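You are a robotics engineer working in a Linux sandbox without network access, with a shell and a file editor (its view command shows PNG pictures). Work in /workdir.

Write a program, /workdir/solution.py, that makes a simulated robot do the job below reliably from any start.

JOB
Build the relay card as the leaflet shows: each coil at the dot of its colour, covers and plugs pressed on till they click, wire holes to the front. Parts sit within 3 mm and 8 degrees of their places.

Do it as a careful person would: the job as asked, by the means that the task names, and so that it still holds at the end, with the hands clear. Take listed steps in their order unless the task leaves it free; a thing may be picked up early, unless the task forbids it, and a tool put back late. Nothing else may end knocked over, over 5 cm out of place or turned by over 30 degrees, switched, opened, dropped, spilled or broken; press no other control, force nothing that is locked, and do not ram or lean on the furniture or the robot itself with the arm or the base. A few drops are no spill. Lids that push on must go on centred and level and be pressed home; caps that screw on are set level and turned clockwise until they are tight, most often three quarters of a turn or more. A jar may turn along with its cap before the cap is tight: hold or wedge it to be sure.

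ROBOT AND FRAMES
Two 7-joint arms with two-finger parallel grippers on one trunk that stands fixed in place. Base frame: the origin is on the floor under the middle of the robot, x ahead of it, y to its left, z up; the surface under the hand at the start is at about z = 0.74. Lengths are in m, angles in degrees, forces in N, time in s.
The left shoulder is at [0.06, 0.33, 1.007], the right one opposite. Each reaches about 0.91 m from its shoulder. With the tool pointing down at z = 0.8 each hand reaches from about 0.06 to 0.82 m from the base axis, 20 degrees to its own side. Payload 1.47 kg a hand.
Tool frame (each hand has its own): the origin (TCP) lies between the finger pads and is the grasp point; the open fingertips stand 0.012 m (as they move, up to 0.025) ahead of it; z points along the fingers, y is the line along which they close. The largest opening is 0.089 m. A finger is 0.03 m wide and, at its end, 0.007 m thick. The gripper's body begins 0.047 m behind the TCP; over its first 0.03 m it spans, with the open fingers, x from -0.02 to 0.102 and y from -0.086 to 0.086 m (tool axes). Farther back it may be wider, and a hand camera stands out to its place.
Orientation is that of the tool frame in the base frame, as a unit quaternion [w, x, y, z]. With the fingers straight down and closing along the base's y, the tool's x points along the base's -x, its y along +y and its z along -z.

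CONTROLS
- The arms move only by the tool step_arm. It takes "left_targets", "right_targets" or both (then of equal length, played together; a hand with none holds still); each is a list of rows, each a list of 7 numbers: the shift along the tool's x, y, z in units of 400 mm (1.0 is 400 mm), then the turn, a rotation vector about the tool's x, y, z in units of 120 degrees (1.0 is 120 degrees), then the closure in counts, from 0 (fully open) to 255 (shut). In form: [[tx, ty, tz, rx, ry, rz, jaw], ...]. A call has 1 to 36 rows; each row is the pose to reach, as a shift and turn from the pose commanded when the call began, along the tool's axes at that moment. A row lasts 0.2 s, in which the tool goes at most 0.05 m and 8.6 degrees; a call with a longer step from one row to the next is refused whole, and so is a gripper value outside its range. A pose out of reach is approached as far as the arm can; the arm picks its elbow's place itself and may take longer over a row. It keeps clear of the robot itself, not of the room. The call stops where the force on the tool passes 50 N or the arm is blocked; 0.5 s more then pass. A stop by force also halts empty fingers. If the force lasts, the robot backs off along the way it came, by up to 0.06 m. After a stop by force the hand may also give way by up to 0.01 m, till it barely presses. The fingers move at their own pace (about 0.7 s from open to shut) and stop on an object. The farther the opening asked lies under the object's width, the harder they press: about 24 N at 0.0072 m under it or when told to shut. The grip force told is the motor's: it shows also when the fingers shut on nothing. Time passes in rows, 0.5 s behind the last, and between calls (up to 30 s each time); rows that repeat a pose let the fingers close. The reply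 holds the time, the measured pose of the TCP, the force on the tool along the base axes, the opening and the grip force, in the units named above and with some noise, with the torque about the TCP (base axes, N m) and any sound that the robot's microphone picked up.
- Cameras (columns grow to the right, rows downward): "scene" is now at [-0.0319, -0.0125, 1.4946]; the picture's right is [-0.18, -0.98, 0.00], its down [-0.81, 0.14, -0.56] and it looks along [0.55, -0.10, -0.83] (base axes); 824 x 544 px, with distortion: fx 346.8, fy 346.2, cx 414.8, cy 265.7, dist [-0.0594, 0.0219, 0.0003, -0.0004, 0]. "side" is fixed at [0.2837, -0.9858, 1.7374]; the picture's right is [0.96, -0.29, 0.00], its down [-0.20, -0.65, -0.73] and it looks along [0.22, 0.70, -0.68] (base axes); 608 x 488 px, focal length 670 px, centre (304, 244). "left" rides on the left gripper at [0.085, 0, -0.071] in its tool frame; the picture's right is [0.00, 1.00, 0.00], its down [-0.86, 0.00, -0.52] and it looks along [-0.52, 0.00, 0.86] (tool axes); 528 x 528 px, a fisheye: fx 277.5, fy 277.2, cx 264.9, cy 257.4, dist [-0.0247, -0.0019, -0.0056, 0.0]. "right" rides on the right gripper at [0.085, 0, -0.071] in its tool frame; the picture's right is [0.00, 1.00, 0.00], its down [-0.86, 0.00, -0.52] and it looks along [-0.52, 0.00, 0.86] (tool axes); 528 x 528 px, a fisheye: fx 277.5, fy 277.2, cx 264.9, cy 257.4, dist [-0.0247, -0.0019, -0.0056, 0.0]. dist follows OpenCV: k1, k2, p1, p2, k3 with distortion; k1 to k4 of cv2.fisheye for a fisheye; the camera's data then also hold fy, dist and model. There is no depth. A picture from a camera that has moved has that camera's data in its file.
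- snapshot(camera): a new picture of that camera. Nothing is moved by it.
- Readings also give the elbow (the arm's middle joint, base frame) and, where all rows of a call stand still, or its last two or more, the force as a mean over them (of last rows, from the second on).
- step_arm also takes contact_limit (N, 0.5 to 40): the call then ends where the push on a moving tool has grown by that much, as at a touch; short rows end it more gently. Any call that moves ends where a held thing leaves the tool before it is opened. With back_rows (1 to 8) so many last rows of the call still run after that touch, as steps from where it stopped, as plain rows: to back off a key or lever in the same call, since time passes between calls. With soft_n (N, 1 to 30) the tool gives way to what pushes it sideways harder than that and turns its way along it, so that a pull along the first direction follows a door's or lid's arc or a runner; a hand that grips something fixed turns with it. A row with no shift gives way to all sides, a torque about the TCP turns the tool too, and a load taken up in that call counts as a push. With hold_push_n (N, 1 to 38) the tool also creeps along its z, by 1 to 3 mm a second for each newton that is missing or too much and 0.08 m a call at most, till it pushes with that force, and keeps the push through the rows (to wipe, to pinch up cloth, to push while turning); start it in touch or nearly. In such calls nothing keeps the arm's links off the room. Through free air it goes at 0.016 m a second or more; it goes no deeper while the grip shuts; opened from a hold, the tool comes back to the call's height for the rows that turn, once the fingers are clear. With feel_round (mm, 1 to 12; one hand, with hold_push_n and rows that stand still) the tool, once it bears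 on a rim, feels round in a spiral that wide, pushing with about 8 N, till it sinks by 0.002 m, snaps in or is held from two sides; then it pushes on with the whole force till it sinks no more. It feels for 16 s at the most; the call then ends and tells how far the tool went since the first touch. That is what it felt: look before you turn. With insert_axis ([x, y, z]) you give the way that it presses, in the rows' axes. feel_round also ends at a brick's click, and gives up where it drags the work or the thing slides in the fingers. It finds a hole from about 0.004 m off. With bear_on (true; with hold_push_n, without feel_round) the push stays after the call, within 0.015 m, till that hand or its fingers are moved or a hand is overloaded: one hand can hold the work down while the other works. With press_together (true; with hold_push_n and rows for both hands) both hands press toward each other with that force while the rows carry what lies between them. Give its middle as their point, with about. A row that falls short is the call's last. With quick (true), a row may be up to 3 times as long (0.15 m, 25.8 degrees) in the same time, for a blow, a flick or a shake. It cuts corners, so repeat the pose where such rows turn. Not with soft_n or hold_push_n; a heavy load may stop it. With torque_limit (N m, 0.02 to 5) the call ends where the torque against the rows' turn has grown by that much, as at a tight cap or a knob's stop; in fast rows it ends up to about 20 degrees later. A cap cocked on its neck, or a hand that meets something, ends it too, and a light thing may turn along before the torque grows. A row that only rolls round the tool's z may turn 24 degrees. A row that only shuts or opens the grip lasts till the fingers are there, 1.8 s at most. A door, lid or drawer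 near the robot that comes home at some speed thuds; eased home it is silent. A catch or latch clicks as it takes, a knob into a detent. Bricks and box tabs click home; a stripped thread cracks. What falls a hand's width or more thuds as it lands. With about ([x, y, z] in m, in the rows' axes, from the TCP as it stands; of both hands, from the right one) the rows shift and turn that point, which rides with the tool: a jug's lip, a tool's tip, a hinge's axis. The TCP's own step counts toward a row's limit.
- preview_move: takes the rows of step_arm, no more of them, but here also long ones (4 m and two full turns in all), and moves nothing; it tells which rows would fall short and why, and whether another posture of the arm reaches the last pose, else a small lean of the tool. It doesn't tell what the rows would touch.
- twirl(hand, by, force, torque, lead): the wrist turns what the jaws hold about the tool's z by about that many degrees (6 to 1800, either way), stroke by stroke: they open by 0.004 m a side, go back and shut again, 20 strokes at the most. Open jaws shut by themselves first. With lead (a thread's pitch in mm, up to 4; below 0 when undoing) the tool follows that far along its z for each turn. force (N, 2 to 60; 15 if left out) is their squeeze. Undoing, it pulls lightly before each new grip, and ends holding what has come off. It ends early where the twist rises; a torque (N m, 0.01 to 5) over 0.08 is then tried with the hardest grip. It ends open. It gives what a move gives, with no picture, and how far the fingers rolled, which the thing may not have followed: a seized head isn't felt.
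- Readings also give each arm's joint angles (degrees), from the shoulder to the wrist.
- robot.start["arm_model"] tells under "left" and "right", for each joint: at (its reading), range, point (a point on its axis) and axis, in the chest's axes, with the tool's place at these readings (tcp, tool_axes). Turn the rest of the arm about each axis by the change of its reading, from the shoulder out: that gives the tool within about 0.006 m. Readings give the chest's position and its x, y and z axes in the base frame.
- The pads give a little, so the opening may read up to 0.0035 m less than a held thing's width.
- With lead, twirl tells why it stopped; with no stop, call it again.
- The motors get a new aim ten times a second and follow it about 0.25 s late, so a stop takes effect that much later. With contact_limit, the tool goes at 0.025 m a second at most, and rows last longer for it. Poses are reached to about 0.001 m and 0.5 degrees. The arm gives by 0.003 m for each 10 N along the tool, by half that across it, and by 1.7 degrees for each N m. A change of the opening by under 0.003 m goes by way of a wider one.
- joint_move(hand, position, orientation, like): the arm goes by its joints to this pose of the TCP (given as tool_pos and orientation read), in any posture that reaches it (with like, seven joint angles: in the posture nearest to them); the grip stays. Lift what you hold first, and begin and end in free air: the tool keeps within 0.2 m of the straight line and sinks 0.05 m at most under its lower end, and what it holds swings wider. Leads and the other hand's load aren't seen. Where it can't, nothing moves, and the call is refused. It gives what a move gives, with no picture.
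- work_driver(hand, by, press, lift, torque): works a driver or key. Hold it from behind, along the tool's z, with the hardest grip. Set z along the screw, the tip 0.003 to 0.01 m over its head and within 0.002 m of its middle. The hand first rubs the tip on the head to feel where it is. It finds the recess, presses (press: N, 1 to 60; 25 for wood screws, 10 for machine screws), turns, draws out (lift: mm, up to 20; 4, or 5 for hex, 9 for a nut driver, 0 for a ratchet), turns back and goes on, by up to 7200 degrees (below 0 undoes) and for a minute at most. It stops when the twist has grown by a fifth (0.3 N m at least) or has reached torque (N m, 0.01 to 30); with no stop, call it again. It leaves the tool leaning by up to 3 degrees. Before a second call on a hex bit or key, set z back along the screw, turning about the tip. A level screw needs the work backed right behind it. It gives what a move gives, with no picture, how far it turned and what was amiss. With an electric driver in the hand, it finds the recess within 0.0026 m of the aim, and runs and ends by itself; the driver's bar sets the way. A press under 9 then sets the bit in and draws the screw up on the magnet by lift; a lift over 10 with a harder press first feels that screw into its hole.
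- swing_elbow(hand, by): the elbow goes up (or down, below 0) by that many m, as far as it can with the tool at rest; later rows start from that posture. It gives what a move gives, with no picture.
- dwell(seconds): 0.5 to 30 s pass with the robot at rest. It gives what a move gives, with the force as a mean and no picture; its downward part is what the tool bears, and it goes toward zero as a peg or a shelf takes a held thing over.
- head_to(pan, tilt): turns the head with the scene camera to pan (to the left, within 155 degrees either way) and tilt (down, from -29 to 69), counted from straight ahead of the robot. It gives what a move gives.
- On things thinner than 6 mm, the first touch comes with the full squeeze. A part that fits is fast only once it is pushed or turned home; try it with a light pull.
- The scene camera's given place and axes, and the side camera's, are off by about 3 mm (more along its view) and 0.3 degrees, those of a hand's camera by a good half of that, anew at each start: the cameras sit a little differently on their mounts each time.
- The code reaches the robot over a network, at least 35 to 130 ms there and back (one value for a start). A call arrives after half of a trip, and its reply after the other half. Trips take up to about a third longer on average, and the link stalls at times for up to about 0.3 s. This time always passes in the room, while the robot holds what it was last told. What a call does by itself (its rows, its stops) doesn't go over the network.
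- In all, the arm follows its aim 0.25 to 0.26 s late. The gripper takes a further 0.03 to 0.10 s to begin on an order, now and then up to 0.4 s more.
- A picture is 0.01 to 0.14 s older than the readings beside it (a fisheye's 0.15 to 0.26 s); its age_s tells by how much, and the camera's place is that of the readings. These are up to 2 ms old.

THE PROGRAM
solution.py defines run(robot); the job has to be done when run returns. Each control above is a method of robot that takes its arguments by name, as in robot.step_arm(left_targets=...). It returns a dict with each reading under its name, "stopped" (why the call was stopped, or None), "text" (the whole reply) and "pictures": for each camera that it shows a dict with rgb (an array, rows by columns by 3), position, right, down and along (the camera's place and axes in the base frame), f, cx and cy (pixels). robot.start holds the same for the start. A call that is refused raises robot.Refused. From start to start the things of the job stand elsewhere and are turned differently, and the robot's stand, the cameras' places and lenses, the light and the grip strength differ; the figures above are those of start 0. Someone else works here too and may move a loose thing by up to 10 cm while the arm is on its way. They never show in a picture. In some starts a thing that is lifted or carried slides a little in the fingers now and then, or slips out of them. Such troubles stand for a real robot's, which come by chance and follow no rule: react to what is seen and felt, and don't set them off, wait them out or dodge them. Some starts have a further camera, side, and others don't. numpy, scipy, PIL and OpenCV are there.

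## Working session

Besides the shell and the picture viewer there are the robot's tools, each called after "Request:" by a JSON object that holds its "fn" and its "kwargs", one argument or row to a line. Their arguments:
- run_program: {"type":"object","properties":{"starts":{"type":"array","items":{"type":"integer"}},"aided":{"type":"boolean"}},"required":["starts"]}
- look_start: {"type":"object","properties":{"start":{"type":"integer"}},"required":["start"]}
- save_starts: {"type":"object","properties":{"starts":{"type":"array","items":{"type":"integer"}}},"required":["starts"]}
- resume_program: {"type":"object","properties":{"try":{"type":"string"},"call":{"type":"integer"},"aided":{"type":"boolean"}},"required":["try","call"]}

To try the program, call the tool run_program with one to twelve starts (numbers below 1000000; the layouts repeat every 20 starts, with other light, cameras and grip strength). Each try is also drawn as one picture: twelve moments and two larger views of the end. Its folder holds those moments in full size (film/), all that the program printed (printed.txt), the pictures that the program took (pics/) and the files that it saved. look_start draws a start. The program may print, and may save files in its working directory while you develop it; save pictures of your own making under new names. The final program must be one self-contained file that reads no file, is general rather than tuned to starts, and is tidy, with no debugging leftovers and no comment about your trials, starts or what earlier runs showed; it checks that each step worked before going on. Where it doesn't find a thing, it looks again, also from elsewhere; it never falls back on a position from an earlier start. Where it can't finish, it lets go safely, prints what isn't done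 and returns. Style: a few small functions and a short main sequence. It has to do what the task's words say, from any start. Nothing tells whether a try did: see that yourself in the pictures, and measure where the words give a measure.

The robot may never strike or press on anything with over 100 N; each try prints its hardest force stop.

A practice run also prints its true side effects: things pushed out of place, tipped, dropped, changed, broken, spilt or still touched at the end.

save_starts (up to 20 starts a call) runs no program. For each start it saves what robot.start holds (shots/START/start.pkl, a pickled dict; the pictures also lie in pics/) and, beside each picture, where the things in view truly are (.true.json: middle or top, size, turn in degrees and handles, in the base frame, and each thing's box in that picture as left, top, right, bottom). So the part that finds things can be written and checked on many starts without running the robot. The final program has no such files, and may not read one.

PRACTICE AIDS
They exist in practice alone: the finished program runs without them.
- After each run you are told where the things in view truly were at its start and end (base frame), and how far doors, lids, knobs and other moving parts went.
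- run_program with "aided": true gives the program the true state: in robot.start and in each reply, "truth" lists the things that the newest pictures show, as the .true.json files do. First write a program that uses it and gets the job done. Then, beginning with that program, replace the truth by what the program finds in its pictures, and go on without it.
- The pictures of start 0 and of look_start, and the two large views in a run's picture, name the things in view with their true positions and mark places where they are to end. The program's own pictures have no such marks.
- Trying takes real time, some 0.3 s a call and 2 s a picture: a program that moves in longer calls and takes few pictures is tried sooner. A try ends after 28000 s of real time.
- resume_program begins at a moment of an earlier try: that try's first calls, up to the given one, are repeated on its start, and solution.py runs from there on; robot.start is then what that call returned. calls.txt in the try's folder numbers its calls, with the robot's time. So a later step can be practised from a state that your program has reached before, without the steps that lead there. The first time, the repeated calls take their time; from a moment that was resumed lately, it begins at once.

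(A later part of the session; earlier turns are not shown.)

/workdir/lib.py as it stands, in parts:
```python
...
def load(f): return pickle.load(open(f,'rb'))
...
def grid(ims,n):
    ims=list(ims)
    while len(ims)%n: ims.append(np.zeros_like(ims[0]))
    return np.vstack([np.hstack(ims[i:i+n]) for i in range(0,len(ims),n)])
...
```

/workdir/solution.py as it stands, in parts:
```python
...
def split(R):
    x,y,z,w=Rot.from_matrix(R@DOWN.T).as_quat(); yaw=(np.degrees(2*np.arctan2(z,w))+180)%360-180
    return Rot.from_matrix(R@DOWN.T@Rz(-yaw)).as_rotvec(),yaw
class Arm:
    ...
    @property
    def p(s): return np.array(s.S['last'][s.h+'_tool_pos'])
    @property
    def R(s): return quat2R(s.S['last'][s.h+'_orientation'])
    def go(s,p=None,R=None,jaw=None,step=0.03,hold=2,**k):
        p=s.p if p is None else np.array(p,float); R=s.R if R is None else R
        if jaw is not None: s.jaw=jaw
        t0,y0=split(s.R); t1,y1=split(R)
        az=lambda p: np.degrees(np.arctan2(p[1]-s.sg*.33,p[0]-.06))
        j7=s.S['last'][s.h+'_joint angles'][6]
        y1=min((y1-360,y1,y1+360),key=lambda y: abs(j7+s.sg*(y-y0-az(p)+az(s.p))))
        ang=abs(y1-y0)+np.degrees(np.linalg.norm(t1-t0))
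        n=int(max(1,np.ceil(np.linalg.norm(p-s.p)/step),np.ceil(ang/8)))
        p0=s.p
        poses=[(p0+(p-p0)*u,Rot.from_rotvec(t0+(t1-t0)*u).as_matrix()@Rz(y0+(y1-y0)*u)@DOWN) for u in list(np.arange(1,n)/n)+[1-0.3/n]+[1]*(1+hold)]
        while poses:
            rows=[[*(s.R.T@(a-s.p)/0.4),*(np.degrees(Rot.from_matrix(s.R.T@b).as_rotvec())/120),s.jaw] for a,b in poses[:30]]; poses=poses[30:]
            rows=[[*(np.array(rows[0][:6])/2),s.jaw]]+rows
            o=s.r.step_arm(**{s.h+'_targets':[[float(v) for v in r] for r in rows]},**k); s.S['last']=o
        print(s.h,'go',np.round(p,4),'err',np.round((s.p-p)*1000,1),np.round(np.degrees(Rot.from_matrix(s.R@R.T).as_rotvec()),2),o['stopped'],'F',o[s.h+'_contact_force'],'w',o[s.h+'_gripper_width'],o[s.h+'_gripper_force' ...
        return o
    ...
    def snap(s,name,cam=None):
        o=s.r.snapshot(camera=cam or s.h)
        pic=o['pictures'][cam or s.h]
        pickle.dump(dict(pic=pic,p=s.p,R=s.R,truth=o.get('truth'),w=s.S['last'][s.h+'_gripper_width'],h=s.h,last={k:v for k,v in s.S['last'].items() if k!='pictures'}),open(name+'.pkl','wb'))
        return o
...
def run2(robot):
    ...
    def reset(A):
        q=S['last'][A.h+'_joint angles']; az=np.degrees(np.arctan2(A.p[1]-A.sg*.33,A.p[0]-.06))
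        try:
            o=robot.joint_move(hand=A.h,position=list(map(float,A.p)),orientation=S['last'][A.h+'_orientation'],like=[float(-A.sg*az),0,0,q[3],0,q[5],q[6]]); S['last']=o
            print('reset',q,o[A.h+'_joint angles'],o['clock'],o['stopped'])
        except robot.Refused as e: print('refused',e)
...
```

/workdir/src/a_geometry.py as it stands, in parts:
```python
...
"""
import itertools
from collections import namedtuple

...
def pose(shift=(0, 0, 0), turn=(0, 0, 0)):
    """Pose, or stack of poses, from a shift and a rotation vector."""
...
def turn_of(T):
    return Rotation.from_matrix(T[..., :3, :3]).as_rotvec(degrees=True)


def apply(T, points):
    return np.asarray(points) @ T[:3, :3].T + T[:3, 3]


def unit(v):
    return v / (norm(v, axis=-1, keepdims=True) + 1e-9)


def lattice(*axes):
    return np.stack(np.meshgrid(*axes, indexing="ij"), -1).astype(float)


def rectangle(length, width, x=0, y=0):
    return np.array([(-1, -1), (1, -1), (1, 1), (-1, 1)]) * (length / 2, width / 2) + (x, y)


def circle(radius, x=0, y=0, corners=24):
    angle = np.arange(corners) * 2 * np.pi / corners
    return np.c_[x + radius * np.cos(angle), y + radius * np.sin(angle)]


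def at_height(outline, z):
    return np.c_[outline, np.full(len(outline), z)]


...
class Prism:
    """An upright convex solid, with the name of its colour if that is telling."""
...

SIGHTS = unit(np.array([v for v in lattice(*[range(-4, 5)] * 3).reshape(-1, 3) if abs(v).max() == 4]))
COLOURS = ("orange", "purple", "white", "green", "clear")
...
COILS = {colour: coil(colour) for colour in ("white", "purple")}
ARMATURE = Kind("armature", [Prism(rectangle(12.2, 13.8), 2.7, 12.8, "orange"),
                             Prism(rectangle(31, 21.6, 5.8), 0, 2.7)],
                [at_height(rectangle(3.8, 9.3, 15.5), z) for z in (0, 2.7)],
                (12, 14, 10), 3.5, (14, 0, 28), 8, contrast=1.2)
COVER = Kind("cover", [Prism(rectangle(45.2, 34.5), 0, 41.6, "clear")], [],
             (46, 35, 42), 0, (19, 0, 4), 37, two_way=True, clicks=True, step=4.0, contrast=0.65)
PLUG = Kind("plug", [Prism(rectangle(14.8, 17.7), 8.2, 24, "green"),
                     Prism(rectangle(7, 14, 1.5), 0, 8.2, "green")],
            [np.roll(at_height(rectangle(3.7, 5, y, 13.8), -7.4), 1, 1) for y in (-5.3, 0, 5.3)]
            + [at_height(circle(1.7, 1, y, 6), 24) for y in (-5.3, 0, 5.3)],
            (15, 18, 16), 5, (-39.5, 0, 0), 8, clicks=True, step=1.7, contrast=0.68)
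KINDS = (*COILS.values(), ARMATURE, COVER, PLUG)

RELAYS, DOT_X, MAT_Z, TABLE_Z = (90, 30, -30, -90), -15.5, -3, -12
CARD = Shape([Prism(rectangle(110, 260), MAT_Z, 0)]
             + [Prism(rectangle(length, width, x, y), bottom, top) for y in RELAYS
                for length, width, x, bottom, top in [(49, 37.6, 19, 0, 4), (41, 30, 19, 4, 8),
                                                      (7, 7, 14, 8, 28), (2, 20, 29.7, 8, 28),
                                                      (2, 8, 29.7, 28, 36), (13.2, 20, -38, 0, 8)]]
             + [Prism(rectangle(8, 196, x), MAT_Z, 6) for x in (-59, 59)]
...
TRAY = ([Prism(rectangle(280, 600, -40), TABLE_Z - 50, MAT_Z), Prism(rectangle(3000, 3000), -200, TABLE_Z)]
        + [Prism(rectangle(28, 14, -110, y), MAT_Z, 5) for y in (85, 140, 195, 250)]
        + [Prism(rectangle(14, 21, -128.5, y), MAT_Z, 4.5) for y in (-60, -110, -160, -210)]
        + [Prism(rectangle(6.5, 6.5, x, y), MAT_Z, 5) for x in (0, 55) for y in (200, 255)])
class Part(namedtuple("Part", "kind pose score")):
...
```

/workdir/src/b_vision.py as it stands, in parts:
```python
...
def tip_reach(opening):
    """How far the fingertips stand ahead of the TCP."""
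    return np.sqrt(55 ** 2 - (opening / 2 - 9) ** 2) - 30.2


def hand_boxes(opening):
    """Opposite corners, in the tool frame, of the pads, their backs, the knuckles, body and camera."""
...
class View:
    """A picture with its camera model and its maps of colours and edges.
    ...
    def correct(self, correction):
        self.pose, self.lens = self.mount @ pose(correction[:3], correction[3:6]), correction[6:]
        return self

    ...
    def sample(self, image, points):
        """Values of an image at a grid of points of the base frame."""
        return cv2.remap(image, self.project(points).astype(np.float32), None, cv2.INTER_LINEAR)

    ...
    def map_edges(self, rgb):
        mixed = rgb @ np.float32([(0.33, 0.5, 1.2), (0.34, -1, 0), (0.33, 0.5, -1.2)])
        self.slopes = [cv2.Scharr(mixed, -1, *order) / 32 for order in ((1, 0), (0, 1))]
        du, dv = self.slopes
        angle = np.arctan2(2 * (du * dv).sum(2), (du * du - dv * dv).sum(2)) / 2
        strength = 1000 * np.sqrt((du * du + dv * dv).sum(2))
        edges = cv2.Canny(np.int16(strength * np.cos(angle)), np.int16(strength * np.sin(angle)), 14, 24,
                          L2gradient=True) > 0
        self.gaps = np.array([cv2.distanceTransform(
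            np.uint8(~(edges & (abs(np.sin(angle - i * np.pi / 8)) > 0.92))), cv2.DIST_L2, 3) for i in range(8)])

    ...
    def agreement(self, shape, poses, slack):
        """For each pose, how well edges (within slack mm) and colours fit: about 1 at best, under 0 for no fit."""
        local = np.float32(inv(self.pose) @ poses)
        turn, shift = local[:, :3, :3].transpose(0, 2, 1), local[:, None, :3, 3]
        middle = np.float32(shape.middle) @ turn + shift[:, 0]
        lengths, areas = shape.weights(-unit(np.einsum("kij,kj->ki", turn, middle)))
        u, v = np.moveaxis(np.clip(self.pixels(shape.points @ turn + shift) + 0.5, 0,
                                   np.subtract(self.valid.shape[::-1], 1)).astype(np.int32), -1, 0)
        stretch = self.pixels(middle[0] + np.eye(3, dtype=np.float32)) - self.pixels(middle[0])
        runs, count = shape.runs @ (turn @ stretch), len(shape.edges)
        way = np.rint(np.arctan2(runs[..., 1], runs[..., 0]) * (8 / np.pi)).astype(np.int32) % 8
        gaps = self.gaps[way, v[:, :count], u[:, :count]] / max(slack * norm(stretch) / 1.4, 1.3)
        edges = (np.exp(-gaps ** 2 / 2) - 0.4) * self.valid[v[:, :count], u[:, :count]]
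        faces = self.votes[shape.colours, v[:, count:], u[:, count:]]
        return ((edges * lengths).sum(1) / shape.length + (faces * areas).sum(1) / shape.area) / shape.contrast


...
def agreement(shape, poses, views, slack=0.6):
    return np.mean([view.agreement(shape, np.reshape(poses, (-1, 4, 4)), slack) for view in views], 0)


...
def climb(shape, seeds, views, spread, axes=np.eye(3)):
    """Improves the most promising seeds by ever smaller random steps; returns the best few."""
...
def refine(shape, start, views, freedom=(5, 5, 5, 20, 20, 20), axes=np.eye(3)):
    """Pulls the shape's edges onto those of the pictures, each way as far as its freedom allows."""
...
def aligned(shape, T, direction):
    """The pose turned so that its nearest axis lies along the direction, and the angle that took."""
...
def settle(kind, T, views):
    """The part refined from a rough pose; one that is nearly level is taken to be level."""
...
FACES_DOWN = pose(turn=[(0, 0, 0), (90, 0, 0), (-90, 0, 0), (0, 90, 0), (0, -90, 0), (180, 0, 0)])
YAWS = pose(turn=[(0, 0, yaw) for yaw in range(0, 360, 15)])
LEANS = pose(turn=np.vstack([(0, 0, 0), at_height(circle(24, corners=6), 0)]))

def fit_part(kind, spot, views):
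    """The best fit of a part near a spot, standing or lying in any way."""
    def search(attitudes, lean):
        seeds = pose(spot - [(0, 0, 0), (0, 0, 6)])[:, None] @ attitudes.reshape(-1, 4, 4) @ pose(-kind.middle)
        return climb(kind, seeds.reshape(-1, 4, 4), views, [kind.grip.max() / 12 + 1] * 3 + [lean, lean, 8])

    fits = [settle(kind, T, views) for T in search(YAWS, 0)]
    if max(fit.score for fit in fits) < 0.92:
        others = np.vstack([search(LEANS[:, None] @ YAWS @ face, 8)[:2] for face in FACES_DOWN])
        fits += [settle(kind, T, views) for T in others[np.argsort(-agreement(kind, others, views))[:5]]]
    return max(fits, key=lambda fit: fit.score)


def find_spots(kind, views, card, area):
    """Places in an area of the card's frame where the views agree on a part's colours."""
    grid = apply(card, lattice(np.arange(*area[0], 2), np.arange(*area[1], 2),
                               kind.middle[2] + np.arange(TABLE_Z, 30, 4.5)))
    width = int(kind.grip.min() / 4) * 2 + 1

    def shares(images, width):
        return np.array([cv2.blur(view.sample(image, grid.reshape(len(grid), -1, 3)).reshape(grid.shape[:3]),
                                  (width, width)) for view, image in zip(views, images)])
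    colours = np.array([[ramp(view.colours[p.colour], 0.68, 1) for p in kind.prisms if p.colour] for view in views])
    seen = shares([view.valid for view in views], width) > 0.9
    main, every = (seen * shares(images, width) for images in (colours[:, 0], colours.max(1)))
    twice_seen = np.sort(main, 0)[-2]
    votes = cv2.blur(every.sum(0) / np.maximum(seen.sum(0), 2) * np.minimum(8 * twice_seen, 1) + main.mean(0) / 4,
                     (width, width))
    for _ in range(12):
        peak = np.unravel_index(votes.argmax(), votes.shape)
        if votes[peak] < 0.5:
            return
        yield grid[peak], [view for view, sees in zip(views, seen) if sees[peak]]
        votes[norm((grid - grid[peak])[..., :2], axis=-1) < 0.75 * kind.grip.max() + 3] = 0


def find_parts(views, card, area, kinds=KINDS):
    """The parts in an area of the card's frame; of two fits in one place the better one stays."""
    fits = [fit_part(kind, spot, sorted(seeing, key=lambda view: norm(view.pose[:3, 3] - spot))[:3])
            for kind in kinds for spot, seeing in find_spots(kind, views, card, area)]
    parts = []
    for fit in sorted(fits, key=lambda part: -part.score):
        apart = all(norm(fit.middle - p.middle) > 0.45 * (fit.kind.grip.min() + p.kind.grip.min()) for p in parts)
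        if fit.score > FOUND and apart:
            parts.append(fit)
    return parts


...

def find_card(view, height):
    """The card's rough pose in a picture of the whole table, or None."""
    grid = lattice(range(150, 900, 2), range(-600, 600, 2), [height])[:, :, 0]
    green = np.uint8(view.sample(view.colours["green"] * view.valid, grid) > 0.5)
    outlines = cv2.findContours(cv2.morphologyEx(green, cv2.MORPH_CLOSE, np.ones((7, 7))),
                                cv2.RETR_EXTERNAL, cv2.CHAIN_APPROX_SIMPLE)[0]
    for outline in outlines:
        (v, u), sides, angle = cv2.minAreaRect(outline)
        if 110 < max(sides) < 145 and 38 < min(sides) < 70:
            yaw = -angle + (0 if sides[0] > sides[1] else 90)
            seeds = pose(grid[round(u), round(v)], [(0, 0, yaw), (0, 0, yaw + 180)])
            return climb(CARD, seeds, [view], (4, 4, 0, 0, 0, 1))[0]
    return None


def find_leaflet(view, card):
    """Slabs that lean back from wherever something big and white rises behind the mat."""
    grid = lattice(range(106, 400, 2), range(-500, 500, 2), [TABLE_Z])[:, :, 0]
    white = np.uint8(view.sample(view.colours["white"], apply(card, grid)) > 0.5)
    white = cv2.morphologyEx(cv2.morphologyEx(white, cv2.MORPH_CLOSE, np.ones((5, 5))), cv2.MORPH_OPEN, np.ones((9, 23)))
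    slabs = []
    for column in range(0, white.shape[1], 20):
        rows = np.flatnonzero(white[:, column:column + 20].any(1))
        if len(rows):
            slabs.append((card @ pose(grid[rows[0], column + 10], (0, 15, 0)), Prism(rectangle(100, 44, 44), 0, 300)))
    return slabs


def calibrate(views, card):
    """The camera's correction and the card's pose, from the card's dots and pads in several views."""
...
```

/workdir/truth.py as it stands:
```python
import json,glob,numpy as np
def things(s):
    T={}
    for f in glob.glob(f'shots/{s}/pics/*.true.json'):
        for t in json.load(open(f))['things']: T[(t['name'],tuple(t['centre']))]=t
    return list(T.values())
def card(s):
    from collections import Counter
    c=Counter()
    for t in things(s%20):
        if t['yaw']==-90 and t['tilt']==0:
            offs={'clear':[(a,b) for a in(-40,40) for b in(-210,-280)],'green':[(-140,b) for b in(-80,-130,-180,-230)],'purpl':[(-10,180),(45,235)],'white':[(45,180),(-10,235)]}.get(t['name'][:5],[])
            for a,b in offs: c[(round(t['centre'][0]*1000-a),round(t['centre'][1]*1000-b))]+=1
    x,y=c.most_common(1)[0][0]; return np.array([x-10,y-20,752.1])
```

```bash
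cd /workdir && python - <<'E'
s=open('src/a_geometry.py').read()
s=s.replace("import itertools\n","import functools\nimport itertools\n")
s=s.replace('''def unit(v):''','''def raised(T, height):
    return pose((0, 0, height)) @ T


def lean_of(T):
    """The angle between a pose's z and the upward vertical."""
    return np.degrees(np.arccos(np.clip(T[..., 2, 2], -1, 1)))


def unit(v):''')
s=s.replace('''SIGHTS = ''','''def boxes(T, prisms):
    """The boxes round some prisms at a pose: for each, the map into its frame and its half size."""
    return np.float32([np.c_[inv(T @ pose((p.low + p.high) / 2))[:3], (p.high - p.low) / 2] for p in prisms])


def gaps(solids, points):
    """How far the nearest of the points is from each box; under 0 if it is inside."""
    local = solids[..., :3] @ np.float32(points).reshape(-1, 3).T + solids[..., 3:4]
    return (abs(local) - solids[..., 4:]).max(1).min(1)


SIGHTS = ''')
open('src/a_geometry.py','w').write(s)
s=open('src/b_vision.py').read()
a=s.index("def fit_part"); b=s.index("def find_spots")
s=s[:a]+'''def fit_part(kind, spot, views, faces):
    """The best fit of a part near a spot: standing level, or leaning with one of the faces down."""
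    def search(attitudes, lean):
        seeds = pose(spot + [(0, 0, 3), (0, 0, -5)])[:, None] @ attitudes.reshape(-1, 4, 4) @ pose(-kind.middle)
        return climb(kind, seeds.reshape(-1, 4, 4), views, [kind.grip.max() / 12 + 1] * 3 + [lean, lean, 8])[:2]

    rough = np.vstack([search(YAWS, 0)] + [search(LEANS[:, None] @ YAWS @ face, 8) for face in faces])
    return max((settle(kind, T, views) for T in rough[np.argsort(-agreement(kind, rough, views))[:6]]),
               key=lambda fit: fit.score)


'''+s[b:]
s=s.replace("np.minimum(8 * twice_seen, 1)","np.minimum(15 * twice_seen, 1)").replace("votes[peak] < 0.5:","votes[peak] < 0.42:")
s=s.replace("yield grid[peak], [view for view, sees in zip(views, seen) if sees[peak]]","yield grid[peak]")
a=s.index("def find_parts"); b=s.index("def find_card")
s=s[:a]+'''def best_views(views, spot):
    """The three nearest views that show a spot."""
    around = lattice((-8, 0, 8), (-8, 0, 8), [0])[:, :, 0] + spot
    return sorted(views, key=lambda v: norm(v.pose[:3, 3] - spot) - 500 * v.sample(v.valid, around).mean())[:3]


def find_parts(views, card, area, known):
    """The parts in an area of the card's frame, other than those known. Plainly standing ones come first."""
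    spots = [(kind, spot) for kind in KINDS for spot in find_spots(kind, views, card, area)]
    ground = boxes(card, [p for p in CARD.prisms + TRAY if (p.high - p.low)[:2].min() > 10])
    parts = list(known)

    def apart(kind, spot):
        return all(norm((spot - p.middle)[:2]) > 0.45 * (kind.grip.min() + p.kind.grip.min()) for p in parts)

    for faces, least in (((), 0.92), (FACES_DOWN, FOUND)):
        fits = [fit_part(kind, spot, best_views(views, spot), faces) for kind, spot in spots if apart(kind, spot)]
        for fit in sorted(fits, key=lambda part: -part.score):
            if fit.score > least and apart(fit.kind, fit.middle) and gaps(ground, fit.middle).min() > 3:
                parts.append(fit)
    return parts[len(known):]


FOUND = 0.65


'''+s[b:]
s=s.replace("            slabs.append((card @ pose(grid[rows[0], column + 10], (0, 15, 0)), Prism(rectangle(100, 44, 44), 0, 300)))","            foot = card @ pose(grid[rows[0], column + 10], (0, 18, 0))\n            slabs.append(boxes(foot, [Prism(rectangle(100, 44, 35), 0, 300)]))")
s=s.replace("self.gaps","self.distances").replace("        gaps = self.distances[way","        off = self.distances[way").replace("np.exp(-gaps ** 2 / 2)","np.exp(-off ** 2 / 2)")
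open('src/b_vision.py','w').write(s)
E
cat > src/c_arm.py <<'E'
# ---------------------------------------------------------------- arms

DOWN, CAMERA, WIDEST = pose(turn=(0, 180, 0)), np.array([85, 0, -71]), 89


class Setback(Exception):
    """A step didn't go as it should."""


@functools.lru_cache
def hand_points(opening):
    """Points all over the hand, closer together on the fingers."""
    grids = [lattice(*map(np.linspace, low, high, np.int32(abs(high - low) / (4 if high[2] > 0 else 14) + 2)))
             for low, high in hand_boxes(opening)]
    return np.vstack([grid.reshape(-1, 3) for grid in grids])


def viewpoint(camera, yaw, tilt=0):
    """The tool's pose that puts its camera at a place, looking ahead along the yaw."""
    return pose(camera, (0, 0, yaw)) @ pose(turn=(0, -tilt, 0)) @ DOWN @ pose(-CAMERA)


class Arm:
    """One arm: its newest readings, its joints' geometry and its moves."""

    def __init__(self, robot, name):
        self.robot, self.name, self.side = robot, name, 1 if name == "left" else -1
        model = {key: np.array(value) for key, value in robot.start["arm_model"][name].items()}
        self.zero, self.limits, self.axes = model["at"], model["range"], model["axis"]
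        self.pivots, tcp = (1000 * (model[key] + robot.start["chest position"]) for key in ("point", "tcp"))
        self.home = pose(tcp, turn_of(model["tool_axes"].T))
        self.correction, self.asked_opening = np.zeros(9), WIDEST
        self.note(robot.start)

    def note(self, reply):
        def read(key):
            return np.array(reply[f"{self.name}_{key}"])
        turn = Rotation.from_quat(np.roll(read("orientation"), -1)).as_rotvec(degrees=True)
        self.tool, self.joints = pose(1000 * read("tool_pos"), turn), read("joint angles")
        self.opening, self.force = 1000 * read("gripper_width"), read("contact_force")
        return reply

    def forward(self, joints):
        """The tool's pose at these joint angles, and how it changes with each of them."""
        links = pose(self.pivots, self.axes * (joints - self.zero)[:, None]) @ pose(-self.pivots)
        chain = list(itertools.accumulate(links, np.matmul))
        tool = chain[-1] @ self.home
        axes = np.array([T[:3, :3] @ axis for T, axis in zip(chain, self.axes)])
        levers = tool[:3, 3] - list(map(apply, chain, self.pivots))
        return tool, np.c_[np.radians(np.cross(axes, levers)), axes].T

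    def solve(self, target, joints):
        """Joint angles near the given ones that reach a pose well within their limits, or None."""
        for _ in range(30):
            tool, slopes = self.forward(joints)
            miss = np.r_[target[:3, 3] - tool[:3, 3], turn_of(target @ inv(tool))]
            if norm(miss) < 0.3:
                joints = np.r_[joints[:6], (joints[6] + 180) % 360 - 180]
                within = (self.limits[:, 0] + 8 < joints) & (joints < self.limits[:, 1] - 8)
                return joints if within.all() and joints[3] > 40 else None
            step = slopes.T @ np.linalg.solve(slopes @ slopes.T + 0.01 * np.eye(6), miss)
            joints = joints + step * min(1, 15 / abs(step).max())
        return None

    def posture(self, target):
        """Joint angles that reach a pose with the elbow up, or None."""
        x, y, _ = target[:3, 3] - self.pivots[0]
        bearing = np.degrees(np.arctan2(y, x))
        yaw = np.degrees(np.arctan2(-target[1, 0] - target[0, 1], target[1, 1] - target[0, 0]))
        return self.solve(target, np.array([-self.side * bearing, 10, 0, 125, 0, 45, self.side * (yaw - bearing) - 180]))

    def move(self, target=None, opening=None, rest=2, **options):
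        """Goes straight to a pose, or stays, and rests there for some rows."""
        self.asked_opening = self.asked_opening if opening is None else opening
        change = np.eye(4) if target is None else inv(self.tool) @ target
        shift, turn = change[:3, 3], turn_of(change)
        count = int(max(norm(shift) / 22, norm(turn) / 5)) + 1
        shares = np.r_[np.sin(np.linspace(0, np.pi / 2, count + 1)[1:]) ** 2, np.ones(rest)]
        jaw = round(255 * (1 - self.asked_opening / WIDEST))
        rows = [np.r_[share * shift / 400, share * turn / 120, jaw].tolist() for share in shares]
        return self.note(self.robot.step_arm(**{self.name + "_targets": rows}, **options))

    def travel(self, target, solids, opening=None, load=np.zeros((0, 3))):
        """Goes up, across by the joints and down to a pose, as low as the solids allow."""
        points = np.vstack([hand_points(round(max(self.opening, opening or 0))), load])
        for height in np.array([0, 12, 25, 40, 60, 85, 120, 160, 220]) + min(self.tool[2, 3], target[2, 3]):
            start, end = (raised(T, max(0, height - T[2, 3])) for T in (self.tool, target))
            first, last = self.solve(start, self.joints), self.posture(end)
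            if first is None:
                first = self.joints
            if last is not None and all(gaps(solids, apply(self.forward(joints)[0], points)).min() > 4
                                        for joints in np.linspace(first, last, 20)):
                break
        else:
            raise Setback("there is no free way")
        if start[2, 3] > self.tool[2, 3] + 1 or opening not in (None, self.asked_opening):
            self.check(self.move(start, rest=0))
        x, y, z, w = Rotation.from_matrix(end[:3, :3]).as_quat().tolist()
        self.check(self.note(self.robot.joint_move(hand=self.name, position=(end[:3, 3] / 1000).tolist(),
                                                   orientation=[w, x, y, z], like=last.tolist())))
        self.check(self.move(target, opening))
        if norm((self.tool - target)[:3, 3]) > 8:
            raise Setback("the arm fell short")

    def check(self, reply):
        if reply["stopped"]:
            raise Setback(f"the {self.name} arm stopped: {reply['stopped']}")

    def look(self, card):
        picture = self.robot.snapshot(camera=self.name)["pictures"][self.name]
        return View(picture, card, self.correction, self.tool, self.opening)


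E
cat > src/d_bench.py <<'E'
# ---------------------------------------------------------------- the bench

class Bench:
    """What is known of the table: the card, the tall things round it and the parts."""

    def __init__(self, robot):
        self.robot, self.arms = robot, [Arm(robot, "left"), Arm(robot, "right")]
        self.arm, self.card = None, None
        self.loose, self.seated = [], []
        self.tall = boxes(np.eye(4), [Prism(rectangle(150, 150, 60, y), 0, 1100) for y in (330, -330)])

    def solids(self, without=None):
        return np.vstack([self.tall, boxes(self.card, CARD.prisms + TRAY)]
                         + [boxes(p.pose, p.kind.prisms) for p in self.loose + self.seated if p is not without])

    def travel(self, target, opening=None, **load):
        """Takes the working arm to a pose, over everything that lies on the table."""
        low_things = boxes(np.eye(4), [Prism(rectangle(3000, 3000), 0, CARD_HEIGHT + 48)])
        self.arm.travel(target, np.vstack([self.tall, low_things]), opening, **load)

    def park(self):
        if self.arm:
            self.travel(pose((350, self.arm.side * 480, 1000), (0, 0, self.arm.side * 90)) @ DOWN, 0)
        self.arm = None

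    def use(self, arm):
        """Makes an arm the working one, once the other is out of its way."""
        if arm is not self.arm:
            self.park()
            self.arm = arm

    def can_reach(self, tool):
        return self.arm.posture(tool) is not None and gaps(self.tall, apply(tool, hand_points(40))).min() > 10

    def look_from(self, tools):
        views = []
        for tool in filter(self.can_reach, tools):
            self.travel(tool, 0)
            views.append(self.arm.look(self.card))
        return views

    def find_card(self):
        """Finds the card and the leaflet with the head's camera."""
        for arm in self.arms:
            self.use(arm)
        self.park()
        for pan, tilt in ((0, 55), (20, 50), (-20, 50), (0, 65)):
            self.robot.head_to(pan=pan, tilt=tilt)
            picture = self.robot.snapshot(camera="scene")["pictures"]["scene"]
            self.card = find_card(View(picture), CARD_HEIGHT)
            if self.card is not None:
                self.tall = np.vstack([self.tall] + find_leaflet(View(picture, self.card), self.card))
                return
        raise Setback("the card isn't in sight")

    def measure_card(self, arm):
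        """Measures the card, and the errors of a hand's camera, from all sides; returns those views."""
        self.use(arm)
        middle, views = apply(self.card, (-5, 35 * arm.side, 0)), []
        for turn in (0, 25, -20):
            views += self.look_from(
                viewpoint(apply(pose(middle, (0, 0, yaw * arm.side + turn)), camera), yaw * arm.side + turn, tilt)
                for yaw, camera, tilt in [(20, (-50, 0, 165), 0), (90, (-135, 0, 135), 25),
                                          (180, (-45, 0, 165), 0), (260, (-135, 0, 135), 25)])
            result = len(views) > 2 and calibrate(views, self.card)
            if result:
                arm.correction, self.card = result
                return [view.correct(arm.correction) for view in views]
        raise Setback("the card can't be measured")

    def update(self, views, area):
        """Replaces the loose parts in an area of the card's frame by those that the views show."""
        found = find_parts(views, self.card, area, self.seated)

        def elsewhere(part):
            place = apply(inv(self.card), part.middle)
            inside = all(low + 10 < value < high - 10 for value, (low, high) in zip(place, area))
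            return not inside and all(norm(part.middle - new.middle) > 12 for new in found)
        self.loose = list(filter(elsewhere, self.loose)) + found
        return found

    def survey(self, arm, shift=0):
        """Looks over an arm's half of the table."""
        self.use(arm)
        places = [(20, -70), (-150, -70), (-150, 70), (20, 70), (20, 210), (-150, 210)]
        views = self.look_from(viewpoint(apply(self.card, (x + shift / 2, (y + shift) * arm.side, 195)), 90 * arm.side)
                               for x, y in places)
        self.update(views, [(-270, 210), sorted((-20 * arm.side, 440 * arm.side))])

    def look_at(self, spot, attempt=0):
        """Looks closely, from two places, at the parts round a spot; each attempt from another side."""
        yaws = np.roll([90, 180, 45, 135, 0, 270, 225, 315], -attempt) * self.arm.side
        for height, yaw in itertools.product((152, 185), yaws):
            above = pose((*spot[:2], self.card[2, 3] + height), (0, 0, yaw))
            tools = [viewpoint(apply(above, (-80, aside, 0)), yaw) for aside in (55, -55)]
            if all(map(self.can_reach, tools)):
                x, y, _ = apply(inv(self.card), spot)
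                tools.sort(key=lambda tool: norm((tool - self.arm.tool)[:3, 3]))
                views = self.look_from(tools)
                return self.update(views, [(x - 55, x + 55), (y - 55, y + 55)]), views
        return [], []


def dot_colours(views, card):
    """The colour of the dot in front of each relay."""
    def purple(y):
        dot = apply(card, lattice(DOT_X + np.arange(-4, 5), y + np.arange(-4, 5), [0])[:, :, 0])
        return max(view.sample(view.colours["purple"] * view.valid, dot).mean() for view in views)
    return ["purple" if purple(y) > 0.5 else "white" for y in RELAYS]


E
cat > src/e_grasp.py <<'E'
# ---------------------------------------------------------------- choosing a grip

Grasp = namedtuple("Grasp", "cost tool width opening")  # the tool's pose is in the part's frame


@functools.lru_cache
def grasps(kind):
    """Ways to hold a part between the pads, with a cost for a poorer hold or less play."""
    options = []
    for yaw, pitch in itertools.product((0, 180, 90, -90), range(-165, 181, 15)):
        frame = pose(kind.middle, (0, 0, yaw)) @ pose(turn=(0, 180 + pitch, 0))
        x, y, z = apply(inv(frame), kind.points).T
        for aside, shallow in itertools.product((0, -5, 5, -10, 10), (0, 0.15, 0.35)):
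            depth = kind.depth - shallow * kind.grip[2]
            outside = np.maximum(abs(x - aside) - 15, z - depth)
            held, near = y[outside < -1.3], y[outside < 1.3]
            width = np.ptp(held)
            if width > max(np.ptp(near) - 0.5, kind.grip[int(yaw % 180 == 0)] - 1.2):
                tool = frame @ pose((aside, held.min() + width / 2, depth - tip_reach(width)))
                cost = 0.4 * abs(aside) + 60 * shallow ** 2 + abs(pitch) / 30
                options += [Grasp(cost, tool, width, round(width + 12)), Grasp(cost + 3, tool, width, round(width + 6))]
    return options


def crowding(solids, tool, grasp):
    """A cost for how near the hand comes to the solids on its last way in and as it shuts."""
    points = hand_points(grasp.opening)
    back = [tool @ pose((0, 0, -distance)) for distance in (0, 12, 25)]
    clouds = [apply(T, points) for T in back + [raised(back[2], 25), raised(tool, 15)]]
    near = solids[gaps(solids, tool[:3, 3]) < 230]
    room = np.min([gaps(near, cloud) for cloud in clouds + [apply(tool, hand_points(round(grasp.width)))]], 0)
    return np.inf if room.min() < 0.8 else np.maximum(3.5 - room, 0).sum() * 2


def plan_grasp(bench, part, goals, most_lean):
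    """The best grasp that both lifts a part and sets it at one of the goals, with that goal; or None."""
    options, solids = grasps(part.kind), bench.solids(without=part)
    tools = np.array([grasp.tool for grasp in options])
    picks, places = part.pose @ tools, np.array(goals)[:, None] @ tools
    pick_leans, place_leans = 180 - lean_of(picks), 180 - lean_of(places)
    costs = [grasp.cost for grasp in options] + (pick_leans / 18) ** 2 + (place_leans / 15) ** 2
    costs[(pick_leans > 66) | (place_leans > most_lean)] = np.inf

    @functools.cache
    def trouble(i, goal=None):
        tool = picks[i] if goal is None else places[goal, i]
        cost = crowding(solids, tool, options[i])
        reached = cost < np.inf and all(bench.arm.posture(raised(tool, up)) is not None for up in (0, 90))
        return cost if reached else np.inf

    best, plan = np.inf, None
    for goal, i in zip(*np.unravel_index(np.argsort(costs, None, kind="stable"), costs.shape)):
        if costs[goal, i] >= best - 0.01:
            break
        if costs[goal, i] + trouble(i) < best and costs[goal, i] + trouble(i) + trouble(i, goal) < best:
            best, plan = costs[goal, i] + trouble(i) + trouble(i, goal), (options[i], goals[goal])
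    return plan


def stands(bench, part):
    """Poses on free places of the mat in which a part is upright."""
    solids, radius = bench.solids(without=part), part.kind.grip.max() / 2 + 22
    ring = np.vstack([at_height(circle(r), 3) for r in np.linspace(1, radius, 8)])
    places = [bench.card @ pose((x, y * bench.arm.side, MAT_Z)) for x, y in
              [(-125, -15), (-125, 15), (-150, -15), (-150, 15), (-20, 190), (-20, 255), (50, 190), (50, 255)]]
    free = [T for T in places if gaps(solids, apply(T, ring)).min() > 1][:2]
    return [T @ yaw for T in free for yaw in YAWS[::3]]


E
cat > src/f_job.py <<'E'
# ---------------------------------------------------------------- the job

TOUCH, CLICK = 4, 30  # newtons


def choose(bench, kind, attempt):
    """A loose part of a kind, freshly measured, with the views that show it."""
    for shift in (0, 40, -30):
        while candidates := [part for part in bench.loose if part.kind is kind]:
            def arm_for(part):
                return bench.arms[int(apply(inv(bench.card), part.middle)[1] < 0)]
            part = min(candidates, key=lambda p: lean_of(p.pose) / 100 - p.score + (arm_for(p) is not bench.arm) / 4)
            bench.use(arm_for(part))
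            bench.loose = [other for other in bench.loose if other is not part]
            found, views = bench.look_at(part.middle, attempt)
            near = [p for p in found if p.kind is kind and norm(p.middle - part.middle) < 30]
            if near:
                return min(near, key=lambda p: norm(p.middle - part.middle)), views
        for arm in bench.arms:
            bench.survey(arm, shift)
    raise Setback(f"no {kind.name} is to be seen")


def pick(bench, part, grasp, views):
    """Grips and lifts a part; returns it with its pose in the tool's frame."""
    arm, kind = bench.arm, part.kind
    bench.travel(raised(part.pose @ grasp.tool @ pose((0, 0, -25)), 22), grasp.opening)
    view = arm.look(bench.card)
    seen = settle(kind, part.pose, views + [view])
    if agreement(kind, seen.pose, [view], 1)[0] < 0.55:
        raise Setback(f"the {kind.name} is no longer where it was")
    tool = seen.pose @ grasp.tool
    for back in (25, 8, 0):
        arm.check(arm.move(tool @ pose((0, 0, -back)), contact_limit=6))
    arm.move(opening=0)
    held = seen._replace(pose=inv(arm.tool) @ seen.pose)
    if not -4.5 < arm.opening - grasp.width < 2:
        raise Setback(f"the fingers didn't close on the {kind.name}")
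    arm.check(arm.move(raised(arm.tool, 12), rest=0, contact_limit=15))
    bench.loose = [other for other in bench.loose if other is not part]
    return held


def measure_held(bench, held):
    """The held part as the hand's camera now shows it between the pads."""
    arm, kind = bench.arm, held.kind
    views, axes = [arm.look(bench.card)], arm.tool[:3, :3]
    T = aligned(kind, held.pose, np.array([0, 1, 0]))[0]
    T = arm.tool @ pose((0, -apply(T, kind.middle)[1], 0)) @ T
    fits = [refine(kind, start, views, (2, 1, 0.3, 0.3, 2, 0.3), axes)
            for start in (T, *climb(kind, T[None], views, (3, 0.2, 3, 0, 6, 0), axes))]
    scores = agreement(kind, fits, views)
    best = 0 if scores[0] > scores.max() - 0.1 else scores.argmax()
    return Part(kind, inv(arm.tool) @ fits[best], scores[best])


def lower(bench, held, goal, entry):
    """Carries a part over a goal and lowers it till it touches; returns how far it then stands over the goal."""
    arm = bench.arm
    bench.travel(raised(goal @ inv(held.pose), entry + 20), load=apply(held.pose, held.kind.points))
    held = measure_held(bench, held)
    tool = goal @ inv(held.pose)
    for height in (10, 6, 3):
        arm.check(arm.move(raised(tool, entry + height)))
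    reply = arm.move(raised(tool, -2), contact_limit=TOUCH)
    return held, tool, reply


def push(arm, force, **options):
    return arm.move(rest=8, hold_push_n=force, insert_axis=(-arm.tool[2, :3]).tolist(), **options)


def insert(bench, held, seat):
    arm, kind = bench.arm, held.kind
    held, tool, reply = lower(bench, held, seat, kind.entry)
    arm.look(bench.card)
    if arm.tool[2, 3] - tool[2, 3] > (5 if kind.clicks else 2):
        reply = push(arm, 8, feel_round=3)
        if arm.tool[2, 3] - tool[2, 3] > 2:
            arm.move(raised(arm.tool, tool[2, 3] - arm.tool[2, 3] - 2), contact_limit=TOUCH)
    if kind.clicks:
        for force in (10, 20, CLICK):
            if "click" not in reply["text"]:
                reply = push(arm, force)
        arm.look(bench.card)


def let_go(arm, opening):
    arm.move(opening=opening, rest=1)
    arm.move(arm.tool @ pose((0, 0, -25)), rest=0)
    arm.move(raised(arm.tool, 22))


def fit(bench, kind, relay):
    seat = bench.card @ pose(np.add(kind.seat, (0, relay, 0)))
    seats = [seat, seat @ pose(turn=(0, 0, 180))][:1 + kind.two_way]
    for attempt in range(4):
        try:
            part, views = choose(bench, kind, attempt)
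            direct = plan_grasp(bench, part, seats, 20)
            plan = direct or plan_grasp(bench, part, stands(bench, part), 62)
            if not plan:
                raise Setback(f"there is no room to grip the {kind.name}")
            grasp, goal = plan
            try:
                held = pick(bench, part, grasp, views)
                if direct:
                    insert(bench, held, goal)
                else:
                    lower(bench, held, goal, 0)
            finally:
                let_go(bench.arm, grasp.opening)
            bench.arm.look(bench.card)
            (bench.seated if direct else bench.loose).append(Part(kind, goal, 1))
            if direct:
                return True
        except (Setback, bench.robot.Refused) as setback:
            print(setback)
    return False


def run(robot):
    bench = Bench(robot)
    bench.find_card()
    for arm in reversed(bench.arms):
        colours = dot_colours(bench.measure_card(arm), bench.card)
        bench.survey(arm)
    for kinds in ([COILS[colour] for colour in colours], [ARMATURE] * 4, [COVER] * 4, [PLUG] * 4):
        for kind, relay in zip(kinds, RELAYS):
            fit(bench, kind, relay)
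    bench.park()
E
sed -i 's/^RELAYS, DOT_X, MAT_Z, TABLE_Z = (90, 30, -30, -90), -15.5, -3, -12/RELAYS, DOT_X, MAT_Z, TABLE_Z = (90, 30, -30, -90), -15.5, -3, -12\nCARD_HEIGHT = 740 - TABLE_Z/' src/a_geometry.py
cat > src/z_debug.py <<'E'


# ================= debug only
import pickle, time, traceback, builtins
np.set_printoptions(suppress=True, precision=2, linewidth=220)
_D = dict(n=0, meta={}, bench=None, clock=0, events=[])
def _log(*a):
    with open('log.txt', 'a') as f: builtins.print(*a, file=f)
def print(*a):
    _log('PRINT', *a); builtins.print(_D['n'], *a)
def _rel(T):
    b = _D['bench']; T = inv(b.card) @ T if b is not None and b.card is not None else T
    return T
def _p(T, tool=False):
    R = T @ DOWN if tool else T
    e = Rotation.from_matrix(R[:3, :3]).as_euler('ZYX', degrees=True)
    return '(%.1f %.1f %.1f|%.1f %.1f %.1f)' % (*T[:3, 3], *e)
def _s(x, rel=True):
    if isinstance(x, Part): return '%s%s%.2f' % (x.kind.name, _p(_rel(x.pose) if x.pose[2, 3] > 300 else DOWN @ x.pose), x.score)
    if isinstance(x, Grasp): return 'G[%.1f %s w%.1f o%d]' % (x.cost, _p(x.tool, True), x.width, x.opening)
    if isinstance(x, (Kind, Arm)): return x.name
    if isinstance(x, View): return 'v%d' % getattr(x, 'n', -1)
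    if isinstance(x, (Bench, dict)): return ''
    if isinstance(x, np.ndarray) and x.shape == (4, 4): return _p(_rel(x), x[2, 2] < -0.3)
    if isinstance(x, (list, tuple)): return '[%d]' % len(x) if len(x) > 3 and isinstance(x[0], np.ndarray) else '[' + ' '.join(map(_s, x)) + ']'
    if isinstance(x, float): return '%.2f' % x
    return str(x)
class _Robot:
    def __init__(s, r): s.r = r; s.start = r.start; s.Refused = r.Refused
    def __getattr__(s, name):
        def call(**k):
            try: o = getattr(s.r, name)(**k)
            except s.Refused as e:
                _D['n'] += 1; _log(_D['n'], name, 'REFUSED', e); raise
            _D['n'] += 1; h = k.get('hand') or ('left' if 'left_targets' in k else 'right' if 'right_targets' in k else None)
            if name == 'snapshot':
                _D['truth'] = o.get('truth'); _log(' ', _D['n'], 'snap', k['camera']); return o
            if h is None: _log(' ', _D['n'], name, k); return o
            w, x, y, z = o[h + '_orientation']; T = pose(np.array(o[h + '_tool_pos']) * 1000, Rotation.from_quat([x, y, z, w]).as_rotvec(degrees=True))
            extra = [l for l in o['text'].split('\n') if l and not l.startswith(('left_', 'right_', 'clock', 'chest', 'head', 'left joints', 'right joints'))]
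            opts = {a[:4]: b for a, b in k.items() if a in ('contact_limit', 'hold_push_n', 'feel_round', 'soft_n')}
            if name == 'joint_move': opts = 'J%s d%.0f' % (np.round(o[h + '_joint angles']).astype(int).tolist(), abs(np.subtract(k['like'], o[h + '_joint angles'])).max())
            _log(' ', _D['n'], '%.0fs' % o['clock'], h[0], name[0], _p(_rel(T), True), 'F', np.round(o.get(h + '_mean force', o[h + '_contact_force']), 1), 'w%.1f' % (1000 * o[h + '_gripper_width']), 'g%.0f' % o[h + '_gripper_force'], opts or '', 'STOP ' + str(o['stopped']) if o['stopped'] else '', *[e for e in extra if not o['stopped'] or str(o['stopped']) not in e])
            return o
        return call
def _wrap(f):
    def g(*a, **k):
        t = time.process_time(); n = _D['n']
        if f.__name__ in ('fit',): _log('==', n, f.__name__, *map(_s, a))
        r = f(*a, **k); _log('>', f.__name__, *map(_s, a), '->', _s(r), 'cpu%.1f' % (time.process_time() - t))
        if isinstance(r, Part): _D['events'].append((f.__name__, _D['n'], r.kind.name, r.pose, [x.pose for x in a if isinstance(x, Part)]))
        return r
    return g
for _n in 'fit plan_grasp pick measure_held dot_colours calibrate inspect press_home insert'.split():
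    if _n in globals(): globals()[_n] = _wrap(globals()[_n])
Bench.update = _wrap(Bench.update)
_init, _look, _run = Bench.__init__, Arm.look, run
def _init2(s, r): _D['bench'] = s; _init(s, r)
def _look2(s, card):
    v = _look(s, card); v.n = _D['n']
    _D['meta'][v.n] = dict(h=s.name, tool=s.tool, opening=s.opening, card=card, correction=s.correction, truth=_D['truth'], pic={k: x for k, x in v.picture.items() if k != 'rgb'},
                           seated=[(p.kind.name, p.pose) for p in _D['bench'].seated], loose=[(p.kind.name, p.pose) for p in _D['bench'].loose])
    return v
Bench.__init__, Arm.look = _init2, _look2
def run(robot):
    t = time.time()
    try: _run(_Robot(robot))
    except Exception: print(traceback.format_exc()[-900:])
    pickle.dump(dict(meta=_D['meta'], events=_D['events'], tall=_D['bench'].tall), open('meta.pkl', 'wb'))
    _log('real', time.time() - t, 'cpu', time.process_time())
E
cat > build.sh <<'E'
#!/bin/bash
cd /workdir; if [ "$1" = final ]; then cat src/[a-y]_*.py > solution.py; else cat src/*.py > solution.py; fi; python -m py_compile solution.py && wc -l solution.py
E
chmod +x build.sh; tail -c 50 src/a_geometry.py | od -c | tail -3;  tail -c 20 src/b_vision.py | od -c | tail -3; echo >> src/a_geometry.py; echo >> src/b_vision.py; ./build.sh
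cat > t_plan.py <<'E'
from lib import *
import truth,sys
class Fake:
    class Refused(Exception): pass
    def __init__(s,n): s.start=load(f'shots/{n}/start.pkl')
rng=np.random.default_rng(0)
for s in map(int,sys.argv[1:]):
    b=Bench(Fake(s)); b.card=pose(truth.card(s)); v=View(b.robot.start['pictures']['scene'],b.card)
    for t in truth.things(s):
        k=[k for k in KINDS if t['name'].endswith(k.name)][0]
        lo=np.min([q.low for q in k.prisms],0); hi=np.max([q.high for q in k.prisms],0)
        if t['tilt']>80: R=pose(turn=(0,0,t['yaw']+90))@pose(turn=(0,90,0))
        else: a=rng.uniform(0,6.28); R=pose(turn=t['tilt']*np.array([np.cos(a),np.sin(a),0]))@pose(turn=(0,0,t['yaw']+90))
        b.loose.append(Part(k,pose(np.array(t['centre'])*1000+[0,0,.4])@R@pose(-(lo+hi)/2),1))
    for arm in b.arms:
        b.arm=arm; got=[]
        b.look_from=lambda tools: got.append([int(b.can_reach(T)) for T in tools]) or []
        b.update=lambda *a: []
        try: b.measure_card(arm)
        except Setback: pass
        b.survey(arm)
        if not all(got[0]+got[-1]): print(s,arm.name,got)
    for p in b.loose:
        rel=apply(inv(b.card),p.middle); b.arm=b.arms[int(rel[1]<0)]; seat=b.card@pose(np.add(p.kind.seat,(0,-90*b.arm.side,0)))
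        got=[]; b.look_at(p.middle)
        t=time.time(); r=plan_grasp(b,p,[seat,seat@pose(turn=(0,0,180))][:1+p.kind.two_way],20); tag=''
        if not r: r=plan_grasp(b,p,stands(b,p),62); tag='STAGE'
        if not r or tag or r[0].cost>0 or not got or time.time()-t>1: print(s,p.kind.name,rel.round(),round(lean_of(p.pose)),tag,r and (round(r[0].cost,1),round(180-lean_of(p.pose@r[0].tool)),round(180-lean_of(r[1]@r[0].tool)),round(r[0].width),r[0].opening),len(got),'t',round(time.time()-t,1))
E
export OMP_NUM_THREADS=1 OPENBLAS_NUM_THREADS=1
python t_plan.py {0..9} > o1.txt 2>&1 & python t_plan.py {10..19} > o2.txt 2>&1; wait; wc -l o1.txt o2.txt; tail -n 30 o1.txt o2.txt
```

```text
0000040   l   f   .   k   i   n   d   .   m   i   d   d   l   e   )  \n
0000060  \n  \n
0000062
0000000   i   f       g   o   o   d       e   l   s   e       N   o   n
0000020   e  \n  \n  \n
0000024
1032 solution.py
  12 o1.txt
  34 o2.txt
  46 total
==> o1.txt <==
0 armature [-210.   77.   -4.] 0  (1.3, 0, 0, 14, 26) 1 t 0.2
0 white coil [  6. 272.   6.] 0  (1.3, 0, 0, 26, 38) 1 t 0.3
0 armature [-192. -201.    2.] 15  (5.8, 8, 15, 14, 26) 1 t 0.5
1 armature [-193.  232.   -4.] 0  (4.0, 0, 0, 14, 26) 1 t 0.2
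Traceback (most recent call last):
  File "/workdir/t_plan.py", line 27, in <module>
    if not r: r=plan_grasp(b,p,stands(b,p),62); tag='STAGE'
                ~~~~~~~~~~^^^^^^^^^^^^^^^^^^^^
  File "/workdir/src/e_grasp.py", line 39, in plan_grasp
    picks, places = part.pose @ tools, np.array(goals)[:, None] @ tools
                                       ~~~~~~~~~~~~~~~~~~~~~~~~~^~~~~~~
ValueError: matmul: Input operand 1 has a mismatch in its core dimension 0, with gufunc signature (n?,k),(k,m?)->(n?,m?) (size 4 is different from 1)

==> o2.txt <==
11 armature [-95. 225.   5.] 0  (4.3, 0, 0, 14, 20) 1 t 0.7
12 armature [-77. 310.  -2.] 29  (11.3, 29, 0, 14, 26) 1 t 0.8
12 purple coil [-16. 187.   6.] 0  (1.3, 0, 0, 26, 38) 1 t 0.3
12 armature [113. 299.  -3.] 25 STAGE (11.3, 25, 0, 12, 24) 1 t 2.5
13 armature [113. 257.  -2.] 28 STAGE (8.3, 28, 0, 12, 18) 1 t 3.1
13 purple coil [  0. 200.   6.] 0  (7.0, 0, 0, 26, 32) 1 t 2.7
13 armature [ 93. 320.  -4.] 0  (5.0, 0, 0, 14, 20) 1 t 0.6
13 white coil [-15. 240.   6.] 0  (1.3, 0, 0, 26, 38) 1 t 0.2
14 armature [108.  66.  -0.] 35 STAGE (5.3, 35, 0, 12, 24) 1 t 3.7
14 armature [-188.   84.    5.] 28  (2.0, 28, 0, 14, 26) 1 t 0.2
14 armature [-204.  281.   -4.] 0 STAGE (12.3, 30, 30, 14, 26) 0 t 2.2
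14 armature [-130.  336.   -4.] 0  (2.0, 0, 0, 14, 26) 1 t 0.1
15 armature [-189.  256.    5.] 27  (2.0, 27, 0, 14, 26) 1 t 0.1
16 armature [-197.   49.   -4.] 0 STAGE (2.0, 0, 0, 12, 24) 1 t 2.0
16 armature [-143.  323.   -4.] 0  (5.3, 0, 0, 14, 26) 1 t 0.3
17 armature [-154.  288.    5.] 0  (5.8, 15, 15, 14, 26) 1 t 0.6
17 armature [-58. 308.   3.] 30 STAGE (4.0, 30, 0, 12, 24) 1 t 1.3
17 plug [-134. -175.   13.] 2  (2.0, 2, 0, 18, 30) 1 t 0.2
17 cover [ -30. -260.   18.] 0  (2.0, 0, 0, 45, 57) 1 t 0.1
18 armature [-183.  256.    0.] 21  (11.3, 21, 0, 14, 26) 0 t 0.9
18 armature [-149.  210.    5.] 0  (5.8, 15, 15, 14, 26) 1 t 0.6
18 plug [-141. -143.   13.] 2  (2.0, 2, 0, 15, 27) 1 t 0.2
19 left [[1, 0, 1, 1], [1, 0, 1, 1], [1, 1, 1, 1], [1, 1, 1, 1, 1, 1]]
19 white coil [ 55. 200.   6.] 0  (0.5, 15, 15, 26, 38) 1 t 0.7
19 armature [-63. 218.   5.] 0  (5.8, 15, 15, 14, 26) 1 t 1.4
19 purple coil [ 55. 255.   6.] 0  (0.5, 15, 15, 26, 38) 1 t 0.6
19 purple coil [  0. 200.   6.] 0  (0.5, 15, 15, 26, 38) 1 t 0.7
19 armature [ 15. 314.  -1.] 24  (14.8, 28, 15, 14, 20) 1 t 1.0
19 white coil [  0. 255.   6.] 0  (0.5, 15, 15, 26, 38) 1 t 0.6
19 armature [-105.    9.    5.] 0  (5.8, 15, 15, 14, 26) 1 t 1.7
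```

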